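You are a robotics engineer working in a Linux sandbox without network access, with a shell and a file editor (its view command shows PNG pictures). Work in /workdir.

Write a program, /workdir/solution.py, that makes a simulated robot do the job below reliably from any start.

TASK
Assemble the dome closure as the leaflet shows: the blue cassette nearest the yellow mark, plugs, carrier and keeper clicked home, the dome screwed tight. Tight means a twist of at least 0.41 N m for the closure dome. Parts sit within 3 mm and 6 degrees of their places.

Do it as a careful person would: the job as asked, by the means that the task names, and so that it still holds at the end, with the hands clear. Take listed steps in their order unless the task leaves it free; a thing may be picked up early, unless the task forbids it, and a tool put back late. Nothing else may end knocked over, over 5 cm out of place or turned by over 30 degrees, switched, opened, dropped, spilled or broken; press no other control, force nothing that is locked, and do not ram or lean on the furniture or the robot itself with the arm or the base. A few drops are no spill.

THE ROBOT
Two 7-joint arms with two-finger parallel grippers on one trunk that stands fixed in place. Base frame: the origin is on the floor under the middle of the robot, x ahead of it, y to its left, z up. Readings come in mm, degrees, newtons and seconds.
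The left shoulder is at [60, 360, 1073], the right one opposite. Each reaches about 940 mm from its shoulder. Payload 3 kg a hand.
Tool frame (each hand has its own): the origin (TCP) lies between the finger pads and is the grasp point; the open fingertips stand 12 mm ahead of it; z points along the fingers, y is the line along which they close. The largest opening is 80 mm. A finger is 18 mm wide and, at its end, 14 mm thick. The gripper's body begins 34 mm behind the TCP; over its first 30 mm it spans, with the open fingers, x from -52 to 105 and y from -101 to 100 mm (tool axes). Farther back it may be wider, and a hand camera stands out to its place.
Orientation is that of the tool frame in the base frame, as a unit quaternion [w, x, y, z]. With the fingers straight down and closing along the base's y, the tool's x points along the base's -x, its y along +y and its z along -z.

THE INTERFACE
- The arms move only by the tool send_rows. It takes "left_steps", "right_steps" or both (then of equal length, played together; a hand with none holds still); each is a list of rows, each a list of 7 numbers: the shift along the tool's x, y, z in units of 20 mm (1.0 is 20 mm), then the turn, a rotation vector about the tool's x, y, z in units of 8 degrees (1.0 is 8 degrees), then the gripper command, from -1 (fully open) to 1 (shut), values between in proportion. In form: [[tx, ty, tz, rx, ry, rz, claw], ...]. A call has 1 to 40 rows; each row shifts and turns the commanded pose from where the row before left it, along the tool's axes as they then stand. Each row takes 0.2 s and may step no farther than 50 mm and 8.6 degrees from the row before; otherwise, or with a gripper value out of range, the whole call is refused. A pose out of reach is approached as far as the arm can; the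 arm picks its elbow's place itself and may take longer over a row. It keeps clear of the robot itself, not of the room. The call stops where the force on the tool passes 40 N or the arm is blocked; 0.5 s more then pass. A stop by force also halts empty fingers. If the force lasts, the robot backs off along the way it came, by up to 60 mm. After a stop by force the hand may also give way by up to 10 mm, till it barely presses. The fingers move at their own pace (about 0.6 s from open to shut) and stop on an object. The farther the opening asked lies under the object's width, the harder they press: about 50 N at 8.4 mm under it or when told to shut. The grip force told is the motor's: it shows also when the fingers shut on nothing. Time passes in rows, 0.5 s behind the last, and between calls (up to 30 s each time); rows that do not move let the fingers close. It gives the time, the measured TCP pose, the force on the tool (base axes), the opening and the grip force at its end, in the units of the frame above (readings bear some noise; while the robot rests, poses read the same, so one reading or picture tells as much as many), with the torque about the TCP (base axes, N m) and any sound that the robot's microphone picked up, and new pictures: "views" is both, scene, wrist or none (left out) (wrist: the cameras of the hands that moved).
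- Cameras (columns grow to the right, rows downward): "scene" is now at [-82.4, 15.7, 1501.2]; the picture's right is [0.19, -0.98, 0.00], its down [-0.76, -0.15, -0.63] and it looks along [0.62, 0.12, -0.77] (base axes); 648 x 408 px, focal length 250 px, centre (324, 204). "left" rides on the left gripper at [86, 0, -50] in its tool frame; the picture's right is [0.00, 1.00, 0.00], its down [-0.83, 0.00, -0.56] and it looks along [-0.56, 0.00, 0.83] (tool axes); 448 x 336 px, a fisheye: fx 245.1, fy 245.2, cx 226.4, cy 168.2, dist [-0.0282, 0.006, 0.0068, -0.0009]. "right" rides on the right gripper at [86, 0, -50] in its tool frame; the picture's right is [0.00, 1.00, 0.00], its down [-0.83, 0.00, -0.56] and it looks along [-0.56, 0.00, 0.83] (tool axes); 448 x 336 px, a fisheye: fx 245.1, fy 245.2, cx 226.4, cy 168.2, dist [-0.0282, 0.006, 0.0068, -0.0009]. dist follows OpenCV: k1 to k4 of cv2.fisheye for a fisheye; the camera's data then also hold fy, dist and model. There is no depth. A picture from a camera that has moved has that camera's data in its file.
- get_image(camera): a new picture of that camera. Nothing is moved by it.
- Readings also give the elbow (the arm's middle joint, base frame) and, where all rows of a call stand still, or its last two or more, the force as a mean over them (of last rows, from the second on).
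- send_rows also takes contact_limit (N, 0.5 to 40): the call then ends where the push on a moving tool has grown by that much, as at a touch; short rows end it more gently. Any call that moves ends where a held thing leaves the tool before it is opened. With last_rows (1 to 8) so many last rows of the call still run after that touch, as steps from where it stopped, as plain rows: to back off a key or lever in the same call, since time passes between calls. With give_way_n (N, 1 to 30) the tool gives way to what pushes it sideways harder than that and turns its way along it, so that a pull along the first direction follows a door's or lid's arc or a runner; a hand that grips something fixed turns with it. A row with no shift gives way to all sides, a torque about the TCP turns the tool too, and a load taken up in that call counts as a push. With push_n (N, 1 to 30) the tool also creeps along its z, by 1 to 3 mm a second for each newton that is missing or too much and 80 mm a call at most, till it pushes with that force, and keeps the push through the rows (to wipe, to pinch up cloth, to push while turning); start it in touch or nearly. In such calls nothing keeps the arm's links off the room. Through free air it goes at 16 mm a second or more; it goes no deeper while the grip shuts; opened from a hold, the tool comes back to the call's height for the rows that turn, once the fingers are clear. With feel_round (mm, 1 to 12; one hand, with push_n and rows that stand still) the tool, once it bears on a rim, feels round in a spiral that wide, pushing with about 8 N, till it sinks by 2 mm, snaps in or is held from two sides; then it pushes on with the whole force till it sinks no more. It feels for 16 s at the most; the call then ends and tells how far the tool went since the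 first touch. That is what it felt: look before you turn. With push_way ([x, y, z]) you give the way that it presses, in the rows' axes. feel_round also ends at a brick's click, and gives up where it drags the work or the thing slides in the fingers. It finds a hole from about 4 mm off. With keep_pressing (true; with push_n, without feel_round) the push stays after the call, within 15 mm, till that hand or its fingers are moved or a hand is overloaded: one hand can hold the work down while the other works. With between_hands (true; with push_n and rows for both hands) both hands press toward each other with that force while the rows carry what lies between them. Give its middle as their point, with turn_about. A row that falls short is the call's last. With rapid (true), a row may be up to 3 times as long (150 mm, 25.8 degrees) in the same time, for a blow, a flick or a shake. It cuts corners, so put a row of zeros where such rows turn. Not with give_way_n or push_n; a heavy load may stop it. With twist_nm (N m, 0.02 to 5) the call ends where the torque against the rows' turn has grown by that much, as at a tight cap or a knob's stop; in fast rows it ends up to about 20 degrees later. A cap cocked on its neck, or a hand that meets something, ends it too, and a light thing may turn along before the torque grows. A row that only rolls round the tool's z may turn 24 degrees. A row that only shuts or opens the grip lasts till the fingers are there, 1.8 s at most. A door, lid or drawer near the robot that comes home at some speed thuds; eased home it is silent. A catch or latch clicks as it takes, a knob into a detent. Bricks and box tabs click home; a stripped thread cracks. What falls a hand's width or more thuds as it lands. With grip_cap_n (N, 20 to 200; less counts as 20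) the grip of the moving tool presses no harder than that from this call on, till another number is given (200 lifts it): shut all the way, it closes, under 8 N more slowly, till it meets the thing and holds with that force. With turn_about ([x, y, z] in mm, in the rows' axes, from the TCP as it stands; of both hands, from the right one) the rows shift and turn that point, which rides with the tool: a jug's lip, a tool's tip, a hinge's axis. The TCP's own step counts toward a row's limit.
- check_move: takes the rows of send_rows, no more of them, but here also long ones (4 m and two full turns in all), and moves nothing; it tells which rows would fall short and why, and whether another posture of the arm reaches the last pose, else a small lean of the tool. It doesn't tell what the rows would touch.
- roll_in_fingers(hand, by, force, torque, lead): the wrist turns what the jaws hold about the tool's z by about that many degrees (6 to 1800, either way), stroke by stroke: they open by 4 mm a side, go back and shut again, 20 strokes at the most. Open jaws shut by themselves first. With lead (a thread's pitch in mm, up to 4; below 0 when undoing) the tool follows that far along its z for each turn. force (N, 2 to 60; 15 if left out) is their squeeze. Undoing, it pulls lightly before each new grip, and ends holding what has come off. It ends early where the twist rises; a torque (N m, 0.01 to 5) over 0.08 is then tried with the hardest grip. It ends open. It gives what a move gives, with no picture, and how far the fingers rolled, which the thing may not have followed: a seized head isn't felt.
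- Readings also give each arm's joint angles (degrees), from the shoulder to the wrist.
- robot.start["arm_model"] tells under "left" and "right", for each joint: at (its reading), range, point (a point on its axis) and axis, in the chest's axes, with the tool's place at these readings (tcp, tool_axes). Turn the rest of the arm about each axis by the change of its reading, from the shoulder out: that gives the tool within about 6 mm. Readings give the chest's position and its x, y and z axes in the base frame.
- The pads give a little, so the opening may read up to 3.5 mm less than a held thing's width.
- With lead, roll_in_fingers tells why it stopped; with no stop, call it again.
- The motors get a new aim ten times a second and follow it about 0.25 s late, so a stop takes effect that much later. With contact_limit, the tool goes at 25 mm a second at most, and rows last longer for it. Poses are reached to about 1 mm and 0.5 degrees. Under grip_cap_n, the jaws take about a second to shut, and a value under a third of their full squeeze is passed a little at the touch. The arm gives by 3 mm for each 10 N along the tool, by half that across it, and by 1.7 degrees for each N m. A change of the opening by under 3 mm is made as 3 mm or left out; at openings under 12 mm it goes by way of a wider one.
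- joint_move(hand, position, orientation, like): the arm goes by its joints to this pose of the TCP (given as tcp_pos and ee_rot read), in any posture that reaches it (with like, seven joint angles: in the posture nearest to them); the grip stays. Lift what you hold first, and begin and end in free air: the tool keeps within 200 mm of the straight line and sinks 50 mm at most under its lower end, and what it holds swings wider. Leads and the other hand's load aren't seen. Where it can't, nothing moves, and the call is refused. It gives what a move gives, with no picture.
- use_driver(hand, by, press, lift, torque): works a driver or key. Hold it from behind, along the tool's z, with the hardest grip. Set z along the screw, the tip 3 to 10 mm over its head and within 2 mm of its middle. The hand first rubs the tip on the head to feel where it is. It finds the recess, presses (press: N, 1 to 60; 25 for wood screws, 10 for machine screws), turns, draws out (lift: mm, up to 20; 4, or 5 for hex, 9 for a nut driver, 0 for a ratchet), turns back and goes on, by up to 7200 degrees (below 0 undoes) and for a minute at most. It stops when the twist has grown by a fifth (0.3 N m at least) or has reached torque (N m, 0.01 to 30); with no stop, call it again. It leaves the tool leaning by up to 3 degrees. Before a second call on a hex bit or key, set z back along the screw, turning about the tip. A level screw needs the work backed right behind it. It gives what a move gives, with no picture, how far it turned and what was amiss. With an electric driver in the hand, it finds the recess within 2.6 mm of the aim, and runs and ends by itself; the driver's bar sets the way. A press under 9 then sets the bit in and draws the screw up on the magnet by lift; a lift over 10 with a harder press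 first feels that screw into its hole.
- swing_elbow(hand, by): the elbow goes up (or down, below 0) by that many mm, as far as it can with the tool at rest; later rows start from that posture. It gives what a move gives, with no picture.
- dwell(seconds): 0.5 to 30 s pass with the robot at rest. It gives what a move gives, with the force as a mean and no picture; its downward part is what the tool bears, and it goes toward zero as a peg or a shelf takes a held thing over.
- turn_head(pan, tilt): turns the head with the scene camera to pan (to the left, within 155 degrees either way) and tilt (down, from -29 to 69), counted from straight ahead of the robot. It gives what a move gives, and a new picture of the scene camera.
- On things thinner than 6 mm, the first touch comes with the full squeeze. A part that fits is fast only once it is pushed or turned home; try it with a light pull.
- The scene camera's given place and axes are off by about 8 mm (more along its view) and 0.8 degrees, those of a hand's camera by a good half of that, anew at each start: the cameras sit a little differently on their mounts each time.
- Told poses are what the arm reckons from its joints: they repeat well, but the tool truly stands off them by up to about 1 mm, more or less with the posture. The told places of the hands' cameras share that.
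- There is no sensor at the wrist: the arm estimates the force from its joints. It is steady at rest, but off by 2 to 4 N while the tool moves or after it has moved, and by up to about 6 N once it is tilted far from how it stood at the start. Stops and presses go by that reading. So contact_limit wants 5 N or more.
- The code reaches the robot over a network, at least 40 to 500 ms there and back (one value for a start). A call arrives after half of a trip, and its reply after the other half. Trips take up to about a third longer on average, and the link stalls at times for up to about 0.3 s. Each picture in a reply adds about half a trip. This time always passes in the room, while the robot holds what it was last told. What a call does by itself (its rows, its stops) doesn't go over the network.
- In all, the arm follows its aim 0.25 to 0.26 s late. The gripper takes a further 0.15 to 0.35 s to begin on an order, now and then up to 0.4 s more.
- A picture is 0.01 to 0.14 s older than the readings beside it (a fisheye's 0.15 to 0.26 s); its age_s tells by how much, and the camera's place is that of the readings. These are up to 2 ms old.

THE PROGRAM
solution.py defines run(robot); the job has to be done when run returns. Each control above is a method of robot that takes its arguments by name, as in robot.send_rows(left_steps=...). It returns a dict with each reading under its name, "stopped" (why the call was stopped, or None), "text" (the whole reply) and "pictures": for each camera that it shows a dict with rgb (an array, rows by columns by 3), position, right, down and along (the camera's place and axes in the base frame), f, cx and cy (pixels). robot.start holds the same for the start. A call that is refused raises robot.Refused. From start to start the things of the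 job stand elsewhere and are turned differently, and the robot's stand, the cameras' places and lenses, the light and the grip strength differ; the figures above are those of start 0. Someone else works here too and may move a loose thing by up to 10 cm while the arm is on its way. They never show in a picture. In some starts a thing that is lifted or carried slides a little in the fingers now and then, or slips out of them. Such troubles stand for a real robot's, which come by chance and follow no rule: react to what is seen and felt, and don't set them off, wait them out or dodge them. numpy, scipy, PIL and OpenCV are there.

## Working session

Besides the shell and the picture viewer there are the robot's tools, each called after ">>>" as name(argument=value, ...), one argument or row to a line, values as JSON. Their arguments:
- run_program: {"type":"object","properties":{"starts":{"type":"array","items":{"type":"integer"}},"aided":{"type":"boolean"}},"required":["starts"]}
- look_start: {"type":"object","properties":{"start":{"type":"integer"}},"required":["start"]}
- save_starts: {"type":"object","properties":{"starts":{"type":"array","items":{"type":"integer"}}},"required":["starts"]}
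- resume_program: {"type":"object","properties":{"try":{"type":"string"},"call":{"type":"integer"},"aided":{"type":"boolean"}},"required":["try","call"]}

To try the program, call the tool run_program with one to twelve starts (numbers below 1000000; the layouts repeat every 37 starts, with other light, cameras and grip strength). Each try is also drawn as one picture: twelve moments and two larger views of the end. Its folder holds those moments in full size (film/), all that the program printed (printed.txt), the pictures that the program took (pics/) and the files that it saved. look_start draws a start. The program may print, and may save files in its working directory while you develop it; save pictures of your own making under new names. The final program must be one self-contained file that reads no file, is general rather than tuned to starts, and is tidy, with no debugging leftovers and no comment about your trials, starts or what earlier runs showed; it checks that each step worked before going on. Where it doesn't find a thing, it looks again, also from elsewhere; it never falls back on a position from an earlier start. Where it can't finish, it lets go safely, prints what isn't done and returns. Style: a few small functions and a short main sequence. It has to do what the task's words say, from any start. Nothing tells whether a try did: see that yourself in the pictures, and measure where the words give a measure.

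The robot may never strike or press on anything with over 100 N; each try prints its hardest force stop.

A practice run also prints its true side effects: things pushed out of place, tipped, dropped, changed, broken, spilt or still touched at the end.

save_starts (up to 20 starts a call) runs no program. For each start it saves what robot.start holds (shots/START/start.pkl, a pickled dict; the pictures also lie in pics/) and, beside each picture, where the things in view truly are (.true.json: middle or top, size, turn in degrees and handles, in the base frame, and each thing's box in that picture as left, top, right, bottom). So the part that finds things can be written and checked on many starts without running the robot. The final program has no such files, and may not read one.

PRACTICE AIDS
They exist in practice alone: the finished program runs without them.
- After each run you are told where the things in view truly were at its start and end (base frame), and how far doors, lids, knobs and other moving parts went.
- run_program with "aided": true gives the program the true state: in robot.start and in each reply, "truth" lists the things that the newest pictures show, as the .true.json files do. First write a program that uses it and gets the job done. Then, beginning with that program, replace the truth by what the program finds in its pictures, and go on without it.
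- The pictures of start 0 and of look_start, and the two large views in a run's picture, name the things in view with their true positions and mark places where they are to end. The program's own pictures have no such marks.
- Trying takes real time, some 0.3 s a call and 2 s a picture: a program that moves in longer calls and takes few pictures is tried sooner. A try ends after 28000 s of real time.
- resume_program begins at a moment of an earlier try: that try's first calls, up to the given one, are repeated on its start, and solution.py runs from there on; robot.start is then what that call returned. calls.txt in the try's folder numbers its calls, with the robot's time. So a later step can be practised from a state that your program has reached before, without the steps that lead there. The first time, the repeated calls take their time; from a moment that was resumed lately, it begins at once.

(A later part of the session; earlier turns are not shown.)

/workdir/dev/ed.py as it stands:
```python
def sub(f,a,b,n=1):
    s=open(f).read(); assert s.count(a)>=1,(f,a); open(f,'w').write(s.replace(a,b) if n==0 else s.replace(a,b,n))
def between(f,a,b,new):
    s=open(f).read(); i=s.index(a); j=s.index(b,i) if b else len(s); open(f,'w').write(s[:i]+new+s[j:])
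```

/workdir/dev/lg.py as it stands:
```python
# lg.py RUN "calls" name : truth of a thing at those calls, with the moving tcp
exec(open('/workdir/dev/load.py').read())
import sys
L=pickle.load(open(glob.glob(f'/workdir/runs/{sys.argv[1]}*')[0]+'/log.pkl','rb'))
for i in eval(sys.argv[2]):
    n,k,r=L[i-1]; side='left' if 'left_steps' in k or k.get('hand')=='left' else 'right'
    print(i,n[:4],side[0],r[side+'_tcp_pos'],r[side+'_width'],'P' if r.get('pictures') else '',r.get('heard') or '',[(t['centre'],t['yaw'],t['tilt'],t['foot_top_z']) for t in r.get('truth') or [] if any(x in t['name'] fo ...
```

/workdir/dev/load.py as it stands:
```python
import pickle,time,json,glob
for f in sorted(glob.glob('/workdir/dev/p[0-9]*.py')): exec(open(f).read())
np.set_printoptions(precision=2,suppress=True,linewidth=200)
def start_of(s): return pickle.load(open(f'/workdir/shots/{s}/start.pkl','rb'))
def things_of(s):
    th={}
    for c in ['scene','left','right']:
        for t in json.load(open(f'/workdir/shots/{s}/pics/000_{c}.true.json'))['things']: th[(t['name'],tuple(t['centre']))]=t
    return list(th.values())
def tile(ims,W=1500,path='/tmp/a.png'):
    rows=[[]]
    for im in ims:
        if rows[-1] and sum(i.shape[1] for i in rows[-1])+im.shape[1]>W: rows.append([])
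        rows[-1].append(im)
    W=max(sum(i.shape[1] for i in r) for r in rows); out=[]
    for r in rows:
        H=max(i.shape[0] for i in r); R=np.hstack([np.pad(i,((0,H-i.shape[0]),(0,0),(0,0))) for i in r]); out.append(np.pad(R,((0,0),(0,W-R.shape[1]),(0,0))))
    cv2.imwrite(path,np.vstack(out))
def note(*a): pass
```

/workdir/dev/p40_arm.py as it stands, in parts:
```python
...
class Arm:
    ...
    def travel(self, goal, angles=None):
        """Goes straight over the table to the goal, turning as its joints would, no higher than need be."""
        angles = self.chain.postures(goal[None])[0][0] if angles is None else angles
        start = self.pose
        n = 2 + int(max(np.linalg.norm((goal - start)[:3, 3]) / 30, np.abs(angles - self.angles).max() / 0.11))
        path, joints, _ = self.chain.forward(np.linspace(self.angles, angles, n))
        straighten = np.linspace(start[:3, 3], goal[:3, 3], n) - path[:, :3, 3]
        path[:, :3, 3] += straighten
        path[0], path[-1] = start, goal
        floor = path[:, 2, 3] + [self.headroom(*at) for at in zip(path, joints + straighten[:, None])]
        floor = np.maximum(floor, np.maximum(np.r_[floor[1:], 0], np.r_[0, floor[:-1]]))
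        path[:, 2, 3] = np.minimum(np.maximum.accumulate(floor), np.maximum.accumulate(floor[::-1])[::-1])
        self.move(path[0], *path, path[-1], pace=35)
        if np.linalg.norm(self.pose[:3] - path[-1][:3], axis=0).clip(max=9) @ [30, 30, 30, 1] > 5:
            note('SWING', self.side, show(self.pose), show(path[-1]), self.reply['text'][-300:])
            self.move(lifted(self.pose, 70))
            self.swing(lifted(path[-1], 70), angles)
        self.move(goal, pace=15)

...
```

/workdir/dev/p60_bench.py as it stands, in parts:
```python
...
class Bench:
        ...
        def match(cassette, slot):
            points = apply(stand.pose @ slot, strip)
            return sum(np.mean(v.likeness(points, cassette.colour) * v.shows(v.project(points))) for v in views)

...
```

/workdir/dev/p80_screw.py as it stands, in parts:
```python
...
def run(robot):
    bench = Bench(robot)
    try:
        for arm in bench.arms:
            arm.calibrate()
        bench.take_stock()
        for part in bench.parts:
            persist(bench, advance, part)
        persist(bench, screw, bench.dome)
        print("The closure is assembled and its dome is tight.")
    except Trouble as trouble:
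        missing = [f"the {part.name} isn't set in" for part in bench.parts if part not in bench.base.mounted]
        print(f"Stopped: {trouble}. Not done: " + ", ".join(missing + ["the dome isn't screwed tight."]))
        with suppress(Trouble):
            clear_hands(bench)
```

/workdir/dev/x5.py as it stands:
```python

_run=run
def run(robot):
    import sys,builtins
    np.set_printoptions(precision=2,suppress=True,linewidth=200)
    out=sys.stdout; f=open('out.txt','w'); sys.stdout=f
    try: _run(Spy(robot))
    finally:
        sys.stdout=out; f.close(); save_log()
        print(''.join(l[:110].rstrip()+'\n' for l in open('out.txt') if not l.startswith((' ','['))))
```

>>> run_program(
  starts=[37,38,41,42,43,44,45,46],
  aided=true,
)

```text
start 37: the program ran to its end; ended at 894 s after 348 calls; force stops 0; side effects: none; picture: runs/030_start37/film.png
truly, at the start (base frame, mm): closure base middle [559.0, 185.0, 766.0], turned -32.0 degrees; blue splice cassette middle [454.0, 367.0, 788.0], turned -22.0 degrees; orange splice cassette middle [469.0, 406.0, 788.0], turned -22.0 degrees; green splice cassette middle [438.0, 328.0, 788.0], turned -22.0 degrees; sealing ring middle [660.0, -31.0, 744.0], turned 150.0 degrees; port plug middle [697.0, 210.0, 748.0], turned 79.0 degrees; port plug middle [502.0, 49.0, 748.0], turned -75.0 degrees; cassette carrier middle [357.0, 234.0, 755.0], turned -170.0 degrees; cassette keeper middle [799.0, 14.0, 747.0], turned 18.0 degrees; closure dome middle [877.0, 117.0, 787.0], turned -97.0 degrees; slotted stand middle [454.0, 367.0, 753.0], turned -22.0 degrees; leaflet middle [884.0, 409.0, 873.0], turned -43.0 degrees
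truly, at the end (base frame, mm): closure base middle [561.0, 186.0, 766.0], turned -31.0 degrees; sealing ring middle [561.0, 185.0, 768.0], turned -136.0 degrees; closure dome middle [561.0, 186.0, 844.0], turned -58.0 degrees; slotted stand middle [454.0, 367.0, 753.0], turned -22.0 degrees
The closure is assembled and its dome is tight.

start 38: the program ran to its end; ended at 580 s after 264 calls; force stops 0; side effects: none; picture: runs/030_start38/film.png
truly, at the start (base frame, mm): closure base middle [558.0, 102.0, 766.0], turned -46.0 degrees; blue splice cassette middle [487.0, 245.0, 788.0], turned -44.0 degrees; orange splice cassette middle [516.0, 276.0, 788.0], turned -44.0 degrees; green splice cassette middle [458.0, 215.0, 788.0], turned -44.0 degrees; sealing ring middle [667.0, -92.0, 744.0], turned -153.0 degrees; port plug middle [602.0, 178.0, 748.0], turned 149.0 degrees; port plug middle [596.0, 327.0, 748.0], turned 129.0 degrees; cassette carrier middle [364.0, 257.0, 755.0], turned 71.0 degrees; cassette keeper middle [431.0, 4.0, 747.0], turned -89.0 degrees; closure dome middle [778.0, 40.0, 787.0], turned 52.0 degrees; slotted stand middle [487.0, 245.0, 753.0], turned -44.0 degrees; leaflet middle [815.0, 330.0, 873.0], turned -40.0 degrees
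truly, at the end (base frame, mm): closure base middle [558.0, 102.0, 766.0], turned -46.0 degrees; blue splice cassette middle [487.0, 245.0, 788.0], turned -44.0 degrees; orange splice cassette middle [516.0, 276.0, 788.0], turned -44.0 degrees; green splice cassette middle [458.0, 215.0, 788.0], turned -44.0 degrees; sealing ring middle [558.0, 101.0, 768.0], turned -94.0 degrees; port plug middle [529.0, -20.0, 748.0], turned -180.0 degrees; port plug middle [579.0, 122.0, 795.0], turned 74.0 degrees; cassette carrier middle [364.0, 257.0, 755.0], turned 71.0 degrees; cassette keeper middle [431.0, 4.0, 747.0], turned -89.0 degrees; closure dome middle [778.0, 40.0, 787.0], turned 52.0 degrees
first plug: stopped in row 3 (left hand): the force on the tool changed by as much as was asked; the commanded
second plug: no way to take the second plug; trying again
second plug: no way to take the second plug; trying again
second plug: no way to take the second plug; trying again
second plug: no way to take the second plug; trying again
second plug: no way to take the second plug; trying again
second plug: the second plug isn't where it was; trying again
second plug: no way to take the second plug; trying again
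second plug: no way to take the second plug; trying again
second plug: no way to take the second plug; trying again
second plug: no way to take the second plug; trying again
second plug: no way to take the second plug; trying again
Stopped: the second plug keeps failing. Not done: the second plug isn't set in, the carrier isn't set in, the

start 41: the program ran to its end; ended at 641 s after 255 calls; force stops 0; side effects: none; picture: runs/030_start41/film.png
truly, at the start (base frame, mm): closure base middle [500.0, -16.0, 766.0], turned -106.0 degrees; blue splice cassette middle [490.0, 218.0, 788.0], turned -91.0 degrees; orange splice cassette middle [532.0, 217.0, 788.0], turned -91.0 degrees; green splice cassette middle [448.0, 219.0, 788.0], turned -91.0 degrees; sealing ring middle [372.0, -237.0, 744.0], turned -18.0 degrees; port plug middle [626.0, 85.0, 748.0], turned -126.0 degrees; port plug middle [288.0, -18.0, 748.0], turned -92.0 degrees; cassette carrier middle [304.0, -91.0, 755.0], turned 12.0 degrees; cassette keeper middle [361.0, 191.0, 747.0], turned 126.0 degrees; closure dome middle [546.0, -228.0, 787.0], turned 96.0 degrees; slotted stand middle [490.0, 218.0, 753.0], turned -91.0 degrees; leaflet middle [798.0, -80.0, 873.0], turned -91.0 degrees
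truly, at the end (base frame, mm): closure base middle [304.0, 33.0, 766.0], turned 128.0 degrees; blue splice cassette middle [490.0, 218.0, 788.0], turned -91.0 degrees; orange splice cassette middle [532.0, 217.0, 788.0], turned -91.0 degrees; green splice cassette middle [448.0, 219.0, 788.0], turned -91.0 degrees; sealing ring middle [305.0, 33.0, 768.0], turned 147.0 degrees; port plug middle [511.0, 0.0, 748.0], turned 90.0 degrees; port plug middle [282.0, 15.0, 795.0], turned 176.0 degrees; cassette carrier middle [298.0, -93.0, 755.0], turned 18.0 degrees; cassette keeper middle [361.0, 191.0, 747.0], turned 126.0 degrees; closure dome middle [546.0, -228.0, 787.0], turned 96.0 degrees
nothing moved; trying again
right joints allow a turn about the tool's z of: [10.0, -240.0]
chest position: [-0.1, -0.1, 1073.1]
chest axes: [[1.0, 0.0, 0.0], [0.0, 1.0, 0.0], [0.0, 0.0, 1.0]]
head pan, tilt: [-2.2, 53.6]
second plug: it found no way there; nothing moved; trying again
right joints allow a turn about the tool's z of: [0.0, -240.0]
chest position: [-0.1, -0.1, 1073.1]
chest axes: [[1.0, 0.0, 0.0], [0.0, 1.0, 0.0001], [0.0, -0.0001, 1.0]]
head pan, tilt: [-2.2, 53.6]
second plug: it found no way there; nothing moved; trying again
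right joints allow a turn about the tool's z of: [10.0, -240.0]
chest position: [-0.1, -0.0, 1073.1]
chest axes: [[1.0, 0.0, 0.0], [0.0, 1.0, 0.0], [0.0, 0.0, 1.0]]
head pan, tilt: [-2.2, 53.6]
second plug: it found no way there; nothing moved; trying again
right joints allow a turn about the tool's z of: [10.0, -240.0]
chest position: [-0.1, -0.3, 1073.1]
chest axes: [[1.0, 0.0, 0.0], [0.0, 1.0, 0.0002], [0.0, -0.0002, 1.0]]
head pan, tilt: [-2.2, 53.6]
second plug: it found no way there; nothing moved; trying again
right joints allow a turn about the tool's z of: [10.0, -240.0]
chest position: [-0.2, -0.1, 1073.1]
chest axes: [[1.0, 0.0, 0.0001], [0.0, 1.0, 0.0], [-0.0001, 0.0, 1.0]]
head pan, tilt: [-2.2, 53.6]
second plug: it found no way there; nothing moved; trying again
right joints allow a turn about the tool's z of: [10.0, -240.0]
chest position: [-0.1, -0.2, 1073.1]
chest axes: [[1.0, 0.0, 0.0], [0.0, 1.0, 0.0001], [0.0, -0.0001, 1.0]]
head pan, tilt: [-2.2, 53.6]
second plug: it found no way there; nothing moved; trying again
right joints allow a turn about the tool's z of: [0.0, -240.0]
chest position: [-0.1, -0.0, 1073.1]
chest axes: [[1.0, 0.0, 0.0], [0.0, 1.0, 0.0], [0.0, 0.0, 1.0]]
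head pan, tilt: [-2.2, 53.6]
second plug: it found no way there; nothing moved; trying again
right joints allow a turn about the tool's z of: [10.0, -240.0]
chest position: [-0.1, -0.0, 1073.1]
chest axes: [[1.0, 0.0, 0.0], [0.0, 1.0, -0.0001], [0.0, 0.0001, 1.0]]
head pan, tilt: [-2.2, 53.6]
second plug: it found no way there; nothing moved; trying again
right joints allow a turn about the tool's z of: [0.0, -240.0]
chest position: [-0.1, -0.0, 1073.1]
chest axes: [[1.0, 0.0, 0.0], [0.0, 1.0, -0.0001], [0.0, 0.0001, 1.0]]
head pan, tilt: [-2.2, 53.6]
second plug: it found no way there; nothing moved; trying again
Stopped: the second plug keeps failing. Not done: the second plug isn't set in, the carrier isn't set in, the

start 42: the program ran to its end; ended at 842 s after 322 calls; force stops 0; side effects: none; picture: runs/030_start42/film.png
truly, at the start (base frame, mm): closure base middle [690.0, 21.0, 766.0], turned -60.0 degrees; blue splice cassette middle [553.0, 184.0, 788.0], turned -40.0 degrees; orange splice cassette middle [580.0, 217.0, 788.0], turned -40.0 degrees; green splice cassette middle [527.0, 152.0, 788.0], turned -40.0 degrees; sealing ring middle [545.0, -78.0, 744.0], turned 108.0 degrees; port plug middle [725.0, 155.0, 748.0], turned -158.0 degrees; port plug middle [506.0, 80.0, 748.0], turned 23.0 degrees; cassette carrier middle [727.0, -286.0, 755.0], turned -79.0 degrees; cassette keeper middle [770.0, -161.0, 747.0], turned 149.0 degrees; closure dome middle [922.0, -208.0, 787.0], turned -16.0 degrees; slotted stand middle [553.0, 184.0, 753.0], turned -40.0 degrees
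truly, at the end (base frame, mm): closure base middle [690.0, 19.0, 766.0], turned -59.0 degrees; sealing ring middle [690.0, 19.0, 768.0], turned -171.0 degrees; closure dome middle [690.0, 19.0, 844.0], turned -103.0 degrees
dome: no place to put the dome; trying again
The closure is assembled and its dome is tight.

start 43: the program ran to its end; ended at 711 s after 295 calls; force stops 0; side effects: none; picture: runs/030_start43/film.png
truly, at the start (base frame, mm): closure base middle [688.0, 65.0, 766.0], turned -48.0 degrees; blue splice cassette middle [512.0, 178.0, 788.0], turned -82.0 degrees; orange splice cassette middle [554.0, 184.0, 788.0], turned -82.0 degrees; green splice cassette middle [470.0, 173.0, 788.0], turned -82.0 degrees; sealing ring middle [671.0, -173.0, 744.0], turned -5.0 degrees; port plug middle [410.0, 132.0, 748.0], turned 98.0 degrees; port plug middle [902.0, -143.0, 748.0], turned 61.0 degrees; cassette carrier middle [580.0, -102.0, 755.0], turned 140.0 degrees; cassette keeper middle [538.0, 30.0, 747.0], turned 18.0 degrees; closure dome middle [866.0, -26.0, 787.0], turned -134.0 degrees; slotted stand middle [512.0, 178.0, 753.0], turned -82.0 degrees
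truly, at the end (base frame, mm): closure base middle [688.0, 65.0, 766.0], turned -49.0 degrees; blue splice cassette middle [512.0, 178.0, 788.0], turned -82.0 degrees; orange splice cassette middle [554.0, 184.0, 788.0], turned -82.0 degrees; green splice cassette middle [470.0, 173.0, 788.0], turned -82.0 degrees; sealing ring middle [688.0, 64.0, 768.0], turned 32.0 degrees; port plug middle [710.0, 84.0, 795.0], turned 83.0 degrees; port plug middle [902.0, -143.0, 748.0], turned 61.0 degrees; cassette carrier middle [580.0, -102.0, 755.0], turned 140.0 degrees; cassette keeper middle [538.0, 30.0, 747.0], turned 18.0 degrees; closure dome middle [866.0, -26.0, 787.0], turned -134.0 degrees
first plug: the base isn't where it was; trying again
first plug: the base isn't where it was; trying again
second plug: no way to take the second plug; trying again
second plug: no way to take the second plug; trying again
second plug: no way to take the second plug; trying again
second plug: no way to take the second plug; trying again
right_joint angles: [8.7, 44.9, 11.3, 53.3, -8.5, 82.6, 2.3]
right_elbow: [335.0, -301.9, 1240.2]
right joints allow a turn about the tool's z of: [120.0, -220.0]
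chest position: [-0.1, -0.1, 1073.1]
chest axes: [[1.0, 0.0001, 0.0], [-0.0001, 1.0, 0.0], [0.0, 0.0, 1.0]]
head pan, tilt: [3.2, 48.1]
second plug: it found no way there; nothing moved; trying again
second plug: no way to take the second plug; trying again
second plug: no way to take the second plug; trying again
second plug: no way to take the second plug; trying again
right_elbow: [-162.8, -335.0, 1310.0]
left joints allow a turn about the tool's z of: [180.0, -180.0]
chest position: [-0.1, -0.2, 1073.1]
chest axes: [[1.0, -0.0001, 0.0], [0.0001, 1.0, 0.0001], [0.0, -0.0001, 1.0]]
head pan, tilt: [3.2, 48.1]
second plug: no way to take the second plug; trying again
second plug: no way to take the second plug; trying again
second plug: no way to take the second plug; trying again
second plug: no way to take the second plug; trying again
Stopped: the second plug keeps failing. Not done: the second plug isn't set in, the carrier isn't set in, the

start 44: the program ran to its end; ended at 1136 s after 496 calls; force stops 8, the hardest at 43 N; side effects: none; picture: runs/030_start44/film.png
truly, at the start (base frame, mm): closure base middle [323.0, 148.0, 766.0], turned -128.0 degrees; blue splice cassette middle [523.0, 289.0, 788.0], turned -55.0 degrees; orange splice cassette middle [557.0, 313.0, 788.0], turned -55.0 degrees; green splice cassette middle [489.0, 265.0, 788.0], turned -55.0 degrees; sealing ring middle [667.0, -74.0, 744.0], turned 85.0 degrees; port plug middle [519.0, -77.0, 748.0], turned 133.0 degrees; port plug middle [578.0, 70.0, 748.0], turned 19.0 degrees; cassette carrier middle [481.0, 101.0, 755.0], turned -1.0 degrees; cassette keeper middle [662.0, 171.0, 747.0], turned -31.0 degrees; closure dome middle [748.0, 64.0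, 787.0], turned 43.0 degrees; slotted stand middle [523.0, 289.0, 753.0], turned -55.0 degrees; leaflet middle [747.0, 360.0, 873.0], turned -52.0 degrees
truly, at the end (base frame, mm): closure base middle [324.0, 149.0, 766.0], turned -129.0 degrees; sealing ring middle [324.0, 149.0, 768.0], turned 70.0 degrees; closure dome middle [324.0, 149.0, 844.0], turned -17.0 degrees
right_elbow: [-168.0, -359.0, 1306.9]
left joints allow a turn about the tool's z of: [230.0, -120.0]
chest position: [0.1, 0.1, 1072.9]
chest axes: [[1.0, -0.0001, 0.0], [0.0001, 1.0, 0.0], [0.0, 0.0, 1.0]]
head pan, tilt: [7.3, 53.3]
first plug: the first plug doesn't go home; trying again
right_elbow: [156.9, -225.9, 1355.0]
right joints allow a turn about the tool's z of: [150.0, -220.0]
chest position: [0.1, 0.1, 1072.9]
chest axes: [[1.0, 0.0001, 0.0], [-0.0001, 1.0, 0.0001], [0.0, -0.0001, 1.0]]
head pan, tilt: [7.3, 53.3]
stops so far: 8, the hardest at 43 N
first plug: the first plug has been moved; trying again
right_elbow: [151.9, -224.1, 1356.0]
right joints allow a turn about the tool's z of: [150.0, -220.0]
chest position: [0.1, 0.1, 1072.9]
chest axes: [[1.0, 0.0001, 0.0], [-0.0001, 1.0, 0.0], [0.0, 0.0, 1.0]]
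head pan, tilt: [7.3, 53.3]
stops so far: 8, the hardest at 43 N
second plug: the second plug has slid in the fingers; trying again
orange cassette: the stand isn't where it was; trying again
The closure is assembled and its dome is tight.

start 45: the program ran to its end; ended at 852 s after 352 calls; force stops 0; side effects: none; picture: runs/030_start45/film.png
truly, at the start (base frame, mm): closure base middle [696.0, -9.0, 766.0], turned 138.0 degrees; blue splice cassette middle [568.0, 316.0, 788.0], turned -66.0 degrees; orange splice cassette middle [606.0, 333.0, 788.0], turned -66.0 degrees; green splice cassette middle [529.0, 299.0, 788.0], turned -66.0 degrees; sealing ring middle [754.0, 247.0, 744.0], turned -52.0 degrees; port plug middle [519.0, 135.0, 748.0], turned 45.0 degrees; port plug middle [538.0, -14.0, 748.0], turned -131.0 degrees; cassette carrier middle [644.0, 178.0, 755.0], turned -117.0 degrees; cassette keeper middle [808.0, -133.0, 747.0], turned 53.0 degrees; closure dome middle [894.0, 76.0, 787.0], turned -10.0 degrees; slotted stand middle [568.0, 316.0, 753.0], turned -66.0 degrees
truly, at the end (base frame, mm): closure base middle [698.0, -8.0, 766.0], turned 138.0 degrees; sealing ring middle [697.0, -8.0, 768.0], turned -87.0 degrees; closure dome middle [698.0, -8.0, 844.0], turned 114.0 degrees
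carrier: the carrier isn't where it was; trying again
carrier: the carrier isn't where it was; trying again
carrier: the carrier isn't where it was; trying again
The closure is assembled and its dome is tight.

start 46: the program ran to its end; ended at 1099 s after 492 calls; force stops 8, the hardest at 44 N; side effects: none; picture: runs/030_start46/film.png
truly, at the start (base frame, mm): closure base middle [589.0, 64.0, 766.0], turned 64.0 degrees; blue splice cassette middle [429.0, 176.0, 788.0], turned -47.0 degrees; orange splice cassette middle [460.0, 205.0, 788.0], turned -47.0 degrees; green splice cassette middle [399.0, 147.0, 788.0], turned -47.0 degrees; sealing ring middle [717.0, -196.0, 744.0], turned 67.0 degrees; port plug middle [688.0, -1.0, 748.0], turned -3.0 degrees; port plug middle [459.0, -22.0, 748.0], turned -94.0 degrees; cassette carrier middle [533.0, 341.0, 755.0], turned -30.0 degrees; cassette keeper middle [769.0, -79.0, 747.0], turned -104.0 degrees; closure dome middle [907.0, -4.0, 787.0], turned 45.0 degrees; slotted stand middle [429.0, 176.0, 753.0], turned -47.0 degrees; leaflet middle [820.0, 346.0, 873.0], turned -35.0 degrees
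truly, at the end (base frame, mm): closure base middle [591.0, 62.0, 766.0], turned 65.0 degrees; sealing ring middle [591.0, 62.0, 768.0], turned 72.0 degrees; closure dome middle [591.0, 62.0, 844.0], turned 71.0 degrees
ring: the ring has been moved; trying again
first plug: the first plug doesn't go home; trying again
blue cassette: the blue cassette doesn't go home; trying again
The closure is assembled and its dome is tight.
```

```bash
cd /workdir/dev; python - <<'EOF'
from ed import *
sub('x5.py',"if not l.startswith((' ','[')))","if l.rstrip().endswith('again') and not l.startswith((' ','[')) or l.startswith(('Stopped','The clo')))")
sub('p80_screw.py','print("The closure','print("The closure')
sub('p40_arm.py',", self.reply['text'][-300:])",", [l[:300] for l in self.reply['text'].split(chr(10)) if 'reach' in l])")
EOF
cat > o.sh <<'EOF'
#!/bin/bash
# o.sh RUN from to : log lines between call numbers
grep -v -E "^(right|left|chest|head|stops so)" /workdir/runs/$1*/out.txt | awk -v a=${2:-0} -v b=${3:-9999} '{ if (match($0,/^ ?\[?[0-9]+/)) {s=substr($0,RSTART,RLENGTH); gsub(/[^0-9]/,"",s); n=s+0}; if(n>=a&&n<=b) print }' | sed -E 's/ +/ /g; s/\[ /[/g; s/the force on the tool changed/touch/' | cut -c1-${4:-150}
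EOF
chmod +x o.sh; ./o.sh 030_start38 55 200
```

```text
 59 first plug found q0.65 n120 [0.8 -0.1 -0. 2.5 -0. -0. ] E[0. -0. -0.]
first plug: stopped in row 3 (left hand): touch by as much as was asked; the commanded pose now lies on the row's line, as far along as the tool got; 
[60] TROUBLE [609. 333.9 788.4] F[1. 0. -0.] w38.3 touch 
[60] TROUBLE [300. -459.5 1130.5] F[1. -0. 0.] w16.8 
 68 base found q0.64 n693 [-0.2 -0.3 -0. 0. -0. -0.1] E[-0. -0. 0.]
 72 first plug found q0.72 n145 [-0.6 -0. -0. 0.4 0. -0. ] E[-0. -0. -0.]
 72 PLAN first plug left [8] 3.2 [540.6 -20. 747.9 -127.3 0. 127.3]
 76 first plug found q0.59 n119 [1.1 0.2 0. 0.4 -0. 0. ] E[1. -0. -0.]
 79 first plug tracked q0.44 n118 [0.3 0.6 -0. -0.2 -0. -0. ] E[1. 1. -0.]
 82 first plug held q0.81 n69 [0. 0.2 -0.1 -0. -0.1 -0. ] E[1. 1. -0.]
 82 first plug loose q0.83 n68 [1.8 0.2 -1.3 0.1 0.3 -0.1] E[0. 1. 1.]
 87 PLAN first plug left [0] 2.0 direct
 91 first plug found q0.70 n140 [0.8 1.2 0. -0.3 0.1 0. ] E[1. 0. -0.]
 94 first plug tracked q0.58 n144 [-0.3 -0. 0. -0.3 0.1 0. ] E[0. 0. -0.]
 97 first plug held q0.53 n98 [-0.1 -0. -0.1 0. -0.1 -0. ] E[-0. 0. -0.]
 97 first plug loose q0.60 n97 [-0.1 -0.1 -0.6 0. 2.1 -0. ] E[-0. 0. 0.]
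 100 first plug held q0.53 n98 [-0. 0. -0. -0. 0.1 0. ] E[-0. -0. 1.]
 100 first plug loose q0.56 n98 [-0.7 0. 0.1 -0. 1.9 0. ] E[-0. -1. 1.]
 100 base found q0.49 n602 [0.1 0.2 0.1 -0. 0. -0.1] E[-0. 0. 0.]
 102 first plug held q0.55 n98 [-0. 0. -0. -0. 0.1 0. ] E[-0. 0. 0.]
 102 first plug loose q0.55 n98 [-0.7 0. 0.1 -0. 1.9 0. ] E[-0. -0. 1.]
 102 base tracked q0.46 n517 [-0.1 -0.2 0.1 0. 0. -0.1] E[-0. -0. 0.]
[104] in (0, 0) [582.8 129.3 807.9] F[-1. 0. 2.] w14.5 touch 
 104 off [-0.4 -0.2 -1.2 -0. 0.1 -0. ]
[105] push15 [583.1 129. 807.6] F[-4. 2. 14.] w14.9 
[106] push22 [582.9 128.9 806.8] F[-6. 3. 21.] w14.9 heard: snap
 109 first plug seated q0.72 n107 [0.1 -0.1 -0.1 -0. 0.3 -0. ] E[-0. -0. 0.]
second plug: no way to take the second plug; trying again
[109] TROUBLE [601.1 159. 835.1] F[-1. 2. -2.] w25.7 
[109] TROUBLE [300. -459.5 1130.5] F[1. -0. 0.] w16.8 
 117 base found q0.59 n776 [0.3 0.7 -0. 0. -0. 0.1] E[0. 0. 0.]
 121 second plug found q0.72 n146 [-0.1 -0.2 0. -2.1 0. -0. ] E[-1. 1. -0.]
second plug: no way to take the second plug; trying again
[121] TROUBLE [611.6 161.2 939.5] F[1. -1. 0.] w79.9 
[121] TROUBLE [300. -459.5 1130.5] F[1. -0. 0.] w16.8 
 129 base found q0.60 n773 [-0.5 0.1 -0. -0. -0. 0. ] E[-0. 1. 0.]
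 133 second plug found q0.74 n146 [-0.3 -0.2 -0. -1.6 0. -0. ] E[-1. 1. -0.]
second plug: no way to take the second plug; trying again
[133] TROUBLE [611.1 161.5 940.3] F[0. -1. 1.] w79.9 
[133] TROUBLE [300. -459.5 1130.5] F[1. -0. 0.] w16.8 
 141 base found q0.61 n768 [0.3 -0.2 -0. -0. -0. -0. ] E[-0. 0. 0.]
 145 second plug found q0.74 n146 [-0.2 -0.3 0. -0. 0. -0. ] E[-1. 0. -0.]
second plug: no way to take the second plug; trying again
[145] TROUBLE [611.1 161.7 939.6] F[2. -1. -0.] w79.9 
[145] TROUBLE [300. -459.5 1130.5] F[1. -0. 0.] w16.8 
 153 base found q0.60 n771 [0.3 0.4 -0. -0. -0. -0.1] E[0. 1. 0.]
 157 second plug found q0.72 n146 [0.1 0. -0. -0.4 0. -0. ] E[-1. 1. -0.]
second plug: no way to take the second plug; trying again
[157] TROUBLE [611.1 161.2 940.1] F[1. -1. 0.] w79.9 
[157] TROUBLE [300. -459.5 1130.5] F[1. -0. 0.] w16.8 
 165 base found q0.58 n774 [-0.3 -0.6 -0. 0. -0. 0. ] E[-0. 0. 0.]
 169 second plug found q0.72 n146 [0.1 0.1 -0. -0.2 0. -0. ] E[-1. 1. -0.]
 169 PLAN second plug left [9] 3.9 [537.5 -12.5 747.9 100.8 41.8 -100.8]
second plug: the second plug isn't where it was; trying again
[173] TROUBLE [601.2 178.9 803.7] F[0. -1. -0.] w38.3 
[173] TROUBLE [300. -459.5 1130.5] F[1. -0. 0.] w16.8 
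 181 base found q0.61 n776 [-0. 0.6 -0. -0. -0. -0.1] E[-0. 1. 0.]
 185 second plug found q0.76 n146 [-0. -0.4 0. 0. 0. -0. ] E[-1. 0. -0.]
second plug: no way to take the second plug; trying again
[185] TROUBLE [611.4 161. 940. ] F[0. -0. -1.] w79.9 
[185] TROUBLE [300. -459.5 1130.5] F[1. -0. 0.] w16.8 
 193 base found q0.60 n769 [0. -0.1 -0. -0. -0. -0. ] E[-0. 1. 0.]
 197 second plug found q0.74 n146 [0.3 0.4 -0. 0.3 0. 0. ] E[-0. 1. -0.]
second plug: no way to take the second plug; trying again
[197] TROUBLE [611.6 160.8 939.1] F[0. 2. 1.] w79.9 
[197] TROUBLE [300. -459.5 1130.5] F[1. -0. 0.] w16.8 
```

```bash
cd /workdir/dev; ./o.sh 030_start41 55 150 330 | grep -v loose
```

```text
 57 ring found q0.80 n337 [-11.3 -23.3 -49.9 0.6 -0.3 0.3] E[-0. -0. -0.]
 57 PLAN ring left [0] 0.8 direct
 63 ring found q0.74 n327 [-0.2 -0.5 -0.1 -0. 0. -0. ] E[-0. -1. -0.]
 66 ring tracked q0.60 n292 [0.1 -0.1 0.1 0. -0. 0. ] E[-0. -1. -0.]
 69 ring held q0.67 n256 [0.1 0. -0. 0. -0.4 0.1] E[-0. -1. 0.]
 72 ring held q0.64 n256 [0. 0. 0. -0. 0.1 0.1] E[-1. 0. -0.]
 72 base found q0.55 n334 [-0.7 0.2 0. 0. 0. -0.1] E[-1. 0. 0.]
 74 ring held q0.65 n255 [0. 0. -0. -0. 0.1 0. ] E[-1. -0. 1.]
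 74 base tracked q0.55 n316 [-0.3 0.1 0. 0. 0. -0.1] E[-1. 0. 0.]
 78 ring seated q0.70 n186 [-0.1 0.3 -0.3 0.3 0.4 0. ] E[-0. -1. -0.]
 78 PLAN first plug left [7] 1.2 [390. 49.8 755.2 85.2 85.2 -57.4]
 82 first plug found q0.67 n142 [-0.1 -12.3 -13.2 70. 56.6 -0.1] E[0. -0. -0.]
first plug: the first plug has been moved; trying again
[82] TROUBLE [317.4 5.2 790.3] F[0. -1. -1.] w32.0 
[82] TROUBLE [300.3 -459.9 1129.9] F[1. 2. -1.] w79.9 
 90 base found q0.62 n624 [1.2 0.2 -0.1 -0. -0. -0. ] E[0. 0. -0.]
 94 first plug found q0.66 n145 [0.1 -0.2 0. 0.1 -0.2 0. ] E[0. -0. -0.]
 94 PLAN first plug right [0] 0.9 direct
 98 first plug found q0.61 n140 [0.1 0.3 0. 0.4 -0.4 0. ] E[0. 0. -0.]
 101 first plug tracked q0.60 n143 [-0.2 0.3 0. -0.2 0.2 -0. ] E[-0. 0. -0.]
 104 first plug held q0.27 n121 [0. 0. -0. -0. 0.1 -0. ] E[1. 0. -1.]
first plug: the first plug has slid in the fingers; trying again
[104] TROUBLE [300.7 460.5 1130.1] F[1. -1. 0.] w43.0 
[104] TROUBLE [288.2 -6.3 803.9] F[-0. 2. -2.] w14.6 
 116 base found q0.61 n636 [-0.4 -0.3 -0. -0. 0. 0.2] E[-0. 0. -0.]
 120 first plug found q0.70 n125 [1.4 -1.4 -0. 0.4 -0.4 -0. ] E[0. 1. -0.]
 120 PLAN first plug right [0] 1.0 direct
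 124 first plug found q0.60 n139 [-0.7 0.1 -0. 0.2 -0.2 0. ] E[-0. 1. -0.]
 127 first plug tracked q0.52 n143 [-0. -0. -0. -0.3 0.3 -0. ] E[-0. 1. -0.]
 130 first plug held q0.61 n108 [0.1 0. 0. -0. 0.6 0. ] E[-0. 1. 0.]
 133 first plug held q0.52 n110 [0. 0. 0.1 -0. 0.3 0. ] E[-0. -0. 0.]
 133 base found q0.51 n585 [-0.2 -0. 0.1 0. -0. 0.1] E[-0. 0. 0.]
 135 first plug held q0.51 n110 [0. -0. 0. -0. 0.2 0. ] E[-0. 0. 0.]
 135 base tracked q0.49 n445 [0.3 -0.3 -0. 0. 0. -0. ] E[-0. -0. 0.]
[137] in (0, 0) [533.9 -30.6 808.8] F[0. 0. 2.] w14.6 touch 
 137 off [-0.1 0.2 -1.2 0.2 -0.1 -0. ]
[138] push15 [534.1 -30.4 808.6] F[-3. -2. 14.] w14.6 
[139] push22 [534.4 -30.5 808.5] F[-5. -3. 21.] w14.6 
[140] push30 [534.7 -30.6 806.9] F[-5. -3. 28.] w14.6 heard: snap
 143 first plug seated q0.66 n86 [-0.1 0.1 0.5 -0.1 -0.2 -0. ] E[-0. -0. 0.]
 143 PLAN second plug left [9] 2.3 [610. 29.4 747.9 -69.3 69.3 69.3]
 149 second plug found q0.53 n121 [1.1 -0.7 0. -3.6 0. -0. ] E[0. -0. -0.]
```

```bash
cd /workdir/dev; ./o.sh 030_start43 0 215 300 | grep -v -E "loose|TROUBLE|ring"
```

```text
 34 leaflet found q0.44 n1291 [893.2 214. 740. -26.9 14.9 -56.6] 
 34 base found q0.53 n1769 [688.8 65.2 740. -0. -0. 131.6] E[1. 0. -0.]
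 34 dome found q0.70 n997 [816. 25. 787. 34.9 85. -34.9] E[1. 0. 0.]
 34 stand found q0.62 n1392 [513.2 179.3 740. 0. -0. -82.4] 
 34 carrier found q0.56 n1161 [560.4 -127.3 755. 36.9 104.9 104.9] E[2. 1. -0.]
 34 keeper found q0.66 n470 [539. 30.3 739.9 0. -0. 19.8] E[1. 0. -0.]
 34 first plug found q0.67 n279 [409.4 143.1 747.9 64.6 72.2 -64.6] E[1. 1. -0.]
 34 second plug found q0.58 n402 [906. -132.3 747.9 82.5 59.6 -82.5] E[1. 1. -0.]
 34 mark [-0.01 0.71]
 47 base found q0.52 n330 [-0.9 0.3 0. -0. 0. -0.2] E[-0. 1. -0.]
 49 base tracked q0.54 n328 [-0.2 -0.2 -0. -0. 0. 0. ] E[-0. 0. -0.]
 53 PLAN first plug left [0] 0.9 direct
 59 first plug found q0.57 n139 [-1. -1. -0. -0.8 -0. 0. ] E[-0. -0. -0.]
 62 first plug tracked q0.50 n144 [-0.2 0.5 -0. -0.1 -0. 0. ] E[-0. 0. -0.]
 65 first plug held q0.55 n96 [-0. -0.1 -0.1 0.1 0.1 -0. ] E[0. 0. -0.]
 68 first plug held q0.61 n95 [0. -0. 0. 0.1 -0.3 -0. ] E[-1. 0. -0.]
first plug: the base isn't where it was; trying again
 80 base found q0.49 n716 [-0.2 -0.4 -0. -0. -0. 0.3] E[-0. 0. -0.]
 84 first plug found q0.60 n140 [0.6 1.5 -0. 0.2 -0. -0. ] E[-0. -0. -0.]
 84 PLAN first plug left [0] 1.2 direct
 88 first plug found q0.60 n140 [-0.1 0.5 -0. -0.3 0. -0. ] E[-0. -0. -0.]
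 91 first plug tracked q0.52 n144 [0.1 -0.2 -0. -0.3 -0. -0. ] E[-0. -0. -0.]
 94 first plug held q0.56 n93 [0. 0. 0.1 -0. 0.2 0. ] E[-0. 1. -0.]
 97 first plug held q0.62 n93 [0. -0. 0.1 0. -0.3 -0. ] E[-0. 0. 0.]
first plug: the base isn't where it was; trying again
 109 base found q0.47 n701 [-0. -0.4 0. 0. -0. 0. ] E[-0. -0. -0.]
 113 first plug found q0.61 n140 [0.8 0.2 -0. 0.2 -0. -0. ] E[-0. 0. -0.]
 113 PLAN first plug left [0] 1.2 direct
 117 first plug found q0.57 n140 [-0.4 0.3 0. 0. -0. -0. ] E[-1. 0. -0.]
 120 first plug tracked q0.51 n145 [0.3 -0.1 -0. 0.2 -0. -0. ] E[-0. 0. -0.]
 123 first plug held q0.55 n99 [-0. -0. -0.1 0. -0.2 -0. ] E[-0. 1. -0.]
 126 first plug held q0.63 n99 [-0. -0. -0. 0. -0. -0.] E[-1. 0. -0.]
 126 base found q0.41 n597 [0. 0. -0. 0. -0. -1.1] E[-0. -0. -0.]
 128 first plug held q0.60 n99 [-0. -0. -0. 0. 0. 0.] E[-1. 0. 0.]
 128 base tracked q0.51 n572 [-0.5 -0.6 -0.1 0. 0. -0.3] E[-1. -1. -0.]
[130] in (0, 0) [712.2 91.1 811.3] F[3. -0. 2.] w14.6 touch 
 130 off [-0.4 -0. 2. -0.4 0.1 -0.4]
[131] push15 [712.8 91.5 807.4] F[-2. 3. 12.] w14.6 
[132] push22 [712.9 91.6 807.3] F[-5. 3. 21.] w14.6 
[133] push30 [712.8 91.7 806.1] F[-8. 4. 29.] w14.6 heard: snap
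 136 first plug seated q0.77 n86 [0.5 -0.5 -0.1 -0.3 -0.4 0. ] E[-0. -1. -0.]
second plug: no way to take the second plug; trying again
 144 base found q0.51 n791 [1.4 0.6 0.1 -0. 0. 0.5] E[0. -0. -0.]
 150 second plug found q0.75 n140 [0.5 -0.3 -0. 1.9 0. 0. ] E[1. 0. -0.]
second plug: no way to take the second plug; trying again
 158 base found q0.48 n798 [0. 0.3 -0. -0. -0. 0. ] E[1. -0. -0.]
 164 second plug found q0.73 n140 [-0. -0.4 -0. 1.7 0. 0. ] E[0. 0. -0.]
second plug: no way to take the second plug; trying again
 172 base found q0.51 n795 [-0.3 -0.4 -0. -0. -0. -0. ] E[0. -0. -0.]
 178 second plug found q0.77 n139 [0.8 -0.1 0. 1.4 0. 0. ] E[1. 0. -0.]
second plug: no way to take the second plug; trying again
 186 base found q0.49 n788 [0.1 0.2 0. 0. 0. 0.1] E[0. -0. -0.]
 189 SWING right [794.7 -167.6 1063.1 24.3 -178.4 0.7] [796.8 -171.4 1063.5 -23.5 178.5 0. ] 2
second plug: it found no way there; nothing moved; trying again
 198 base found q0.51 n794 [-0. 0.2 -0. 0. -0. 0. ] E[0. -0. -0.]
 204 second plug found q0.76 n139 [0.3 -0.2 -0. 0.5 0. 0. ] E[1. -0. -0.]
second plug: no way to take the second plug; trying again
 212 base found q0.50 n790 [0.4 -0.2 0. -0. 0. -0.1] E[1. -0. -0.]
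```

```bash
cd /workdir/dev; ./o.sh 030_start41 149 200 330 | grep -v loose; python lg.py 030_start41 "range(150,185)" base | grep -v "\[\]$" ; grep -n "reach" ../runs/030_start41/out.txt | cut -c1-600 | head -5
```

```text
 149 second plug found q0.53 n121 [1.1 -0.7 0. -3.6 0. -0. ] E[0. -0. -0.]
 152 second plug tracked q0.50 n141 [0.6 -0.7 -0. -0.9 0. -0. ] E[1. -1. -0.]
 155 second plug held q0.83 n94 [0.1 -0.3 0. 0.2 0.2 -0. ] E[0. -1. -0.]
 160 PLAN second plug left [0] 1.3 direct
 164 second plug found q0.73 n139 [0.9 -0.2 0. -2. -0. 0. ] E[1. -0. -0.]
 167 second plug tracked q0.62 n133 [-0.5 -0.2 -0. 0.9 -0. -0. ] E[0. -0. -0.]
 170 second plug held q0.45 n87 [0. 0. -0. -0. -0.1 0. ] E[-0. 0. -0.]
 173 second plug held q0.62 n99 [0. -0. 0.1 0. 0.1 0. ] E[2. -1. -0.]
 173 base found q0.53 n673 [-594. 287.2 -0.1 0. -0. 81.9] E[-594. 287. -0.]
 174 SWING left [-64.4 221.4 846.8 -81.5 114.1 34.9] [-108.7 237.7 847. -75.1 115.8 31.7] ght_joint angles: [-26.2, -56.9, 2.6, 155.7, 2.2, 81.3, -25.1]
second plug: it found no way there; nothing moved; trying again
[175] TROUBLE [-64.5 221. 916.6] F[-2. -0. -2.] w14.6 
[175] TROUBLE [300.2 -460.8 1130.5] F[-0. 2. -0.] w25.6 
 185 SWING right [-19.5 131.6 986.7 -132.1 119.7 -6.8] [-104.1 288.2 946.4 -155.9 90. 0. ] as far as the arm can: row 26 (row 26: the arm would meet the robot's body; short by 8.0 mm and 1.0 degrees)
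second plug: it found no way there; nothing moved; trying again
[186] TROUBLE [299.9 460.9 1129.8] F[1. -0. -0.] w25.6 
[186] TROUBLE [-18.8 131.5 1056.5] F[1. -1. 0.] w25.6 
 191 SWING right [10.2 71.6 1001. -111.2 124.3 -20.6] [-104.1 288.2 946.3 -155.9 90. 0. ] far as the arm can: row 24 (row 24: the arm would meet the robot's body; short by 19.0 mm and 3.0 degrees)
second plug: it found no way there; nothing moved; trying again
[192] TROUBLE [299.9 460.9 1129.8] F[1. -0. -0.] w25.6 
[192] TROUBLE [10.8 70.7 1071.6] F[2. 1. -0.] w36.5 
 197 SWING right [17.4 66. 999.2 -109.1 125.5 -21.6] [-104.1 288.2 946.4 -155.9 90. 0. ] the arm can: row 24 (row 24: the arm would meet the robot's body; short by 27.0 mm and 4.0 degrees)
second plug: it found no way there; nothing moved; trying again
[198] TROUBLE [299.9 460.9 1129.8] F[1. -0. -0.] w25.6 
[198] TROUBLE [17.2 65.3 1069.9] F[2. -1. -0.] w47.5 
150 send l [630.6, 81.5, 779.1] 38.2   [([500.0, -16.0, 766.0], -106.0, 0, [740.0, 792.0])]
151 send l [626.8, 84.2, 756.1] 38.2   [([500.0, -16.0, 766.0], -106.0, 0, [740.0, 792.0])]
152 send l [626.7, 84.4, 756.1] 38.2 P  [([500.0, -16.0, 766.0], -106.0, 0, [740.0, 792.0])]
153 send l [626.6, 84.4, 756.0] 21.1   [([500.0, -16.0, 766.0], -106.0, 0, [740.0, 792.0])]
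154 send l [626.3, 84.4, 801.3] 21.1   [([500.0, -16.0, 766.0], -106.0, 0, [740.0, 792.0])]
155 send l [626.3, 84.4, 801.2] 21.1 P  [([500.0, -16.0, 766.0], -106.0, 0, [740.0, 792.0])]
156 send l [610.1, 39.9, 784.0] 21.1   [([500.0, -16.0, 766.0], -106.0, 0, [740.0, 792.0])]
157 send l [610.2, 41.0, 781.8] 21.1   [([500.0, -16.0, 766.0], -106.0, 0, [740.0, 792.0])]
158 send l [609.9, 39.7, 755.9] 21.1   [([500.0, -16.0, 766.0], -106.0, 0, [740.0, 792.0])]
159 send l [609.9, 39.7, 755.9] 32.0   [([500.0, -16.0, 766.0], -106.0, 0, [740.0, 792.0])]
160 send l [622.7, 39.3, 805.0] 32.0   [([500.0, -16.0, 766.0], -106.0, 0, [740.0, 792.0])]
161 send l [610.3, 87.3, 792.2] 32.0   [([500.0, -16.0, 766.0], -106.0, 0, [740.0, 792.0])]
162 send l [610.4, 87.3, 792.2] 32.0   [([500.0, -16.0, 766.0], -106.0, 0, [740.0, 792.0])]
163 send l [610.4, 87.3, 792.2] 32.0   [([500.0, -16.0, 766.0], -106.0, 0, [740.0, 792.0])]
164 send l [610.4, 87.3, 792.2] 32.0 P  [([500.0, -16.0, 766.0], -106.0, 0, [740.0, 792.0])]
165 send l [608.7, 67.9, 773.1] 32.0   [([500.0, -16.0, 766.0], -106.0, 0, [740.0, 792.0])]
166 send l [610.6, 51.8, 756.4] 32.0   [([500.0, -16.0, 766.0], -106.0, 0, [740.0, 792.0])]
167 send l [610.6, 51.8, 756.8] 32.0 P  [([500.0, -16.0, 766.0], -106.0, 0, [740.0, 792.0])]
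168 send l [610.6, 51.9, 756.8] 14.6   [([500.0, -16.0, 766.0], -106.0, 0, [740.0, 792.0])]
169 send l [610.3, 52.5, 801.5] 14.6   [([500.0, -16.0, 766.0], -106.0, 0, [740.0, 792.0])]
170 send l [610.4, 52.5, 801.5] 14.6 P  [([500.0, -16.0, 766.0], -106.0, 0, [740.0, 792.0])]
171 send l [479.0, -11.1, 847.1] 14.6   [([500.0, -16.0, 766.0], -106.0, 0, [740.0, 792.0])]
172 send l [479.4, -9.4, 831.5] 14.6   [([500.0, -16.0, 766.0], -106.0, 0, [740.0, 792.0])]
173 send l [479.2, -9.4, 831.8] 14.6 P  [([500.0, -16.0, 766.0], -106.0, 0, [740.0, 792.0])]
174 send l [-64.4, 221.4, 846.8] 14.6   [([304.0, 33.0, 766.0], 128.0, 0, [740.0, 792.0])]
175 send l [-64.5, 221.0, 916.6] 14.6   [([304.0, 33.0, 766.0], 128.0, 0, [740.0, 792.0])]
176 send l [-64.3, 221.5, 933.7] 14.6   [([304.0, 33.0, 766.0], 128.0, 0, [740.0, 792.0])]
177 send l [498.2, -0.8, 789.5] 14.6   [([304.0, 33.0, 766.0], 128.0, 0, [740.0, 792.0])]
178 send l [497.1, -0.2, 781.3] 14.6   [([304.0, 33.0, 766.0], 128.0, 0, [740.0, 792.0])]
179 send l [497.2, -0.2, 757.8] 14.6   [([304.0, 33.0, 766.0], 128.0, 0, [740.0, 792.0])]
180 send l [498.3, 0.0, 757.9] 25.6   [([304.0, 33.0, 766.0], 128.0, 0, [740.0, 792.0])]
181 send l [463.6, 0.6, 793.9] 25.6   [([304.0, 33.0, 766.0], 128.0, 0, [740.0, 792.0])]
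182 send l [305.9, 436.4, 1131.0] 25.6   [([304.0, 33.0, 766.0], 128.0, 0, [740.0, 792.0])]
183 send l [297.9, 457.5, 1131.2] 25.6   [([304.0, 33.0, 766.0], 128.0, 0, [740.0, 792.0])]
184 send l [299.9, 460.9, 1129.8] 25.6   [([304.0, 33.0, 766.0], 128.0, 0, [740.0, 792.0])]
```

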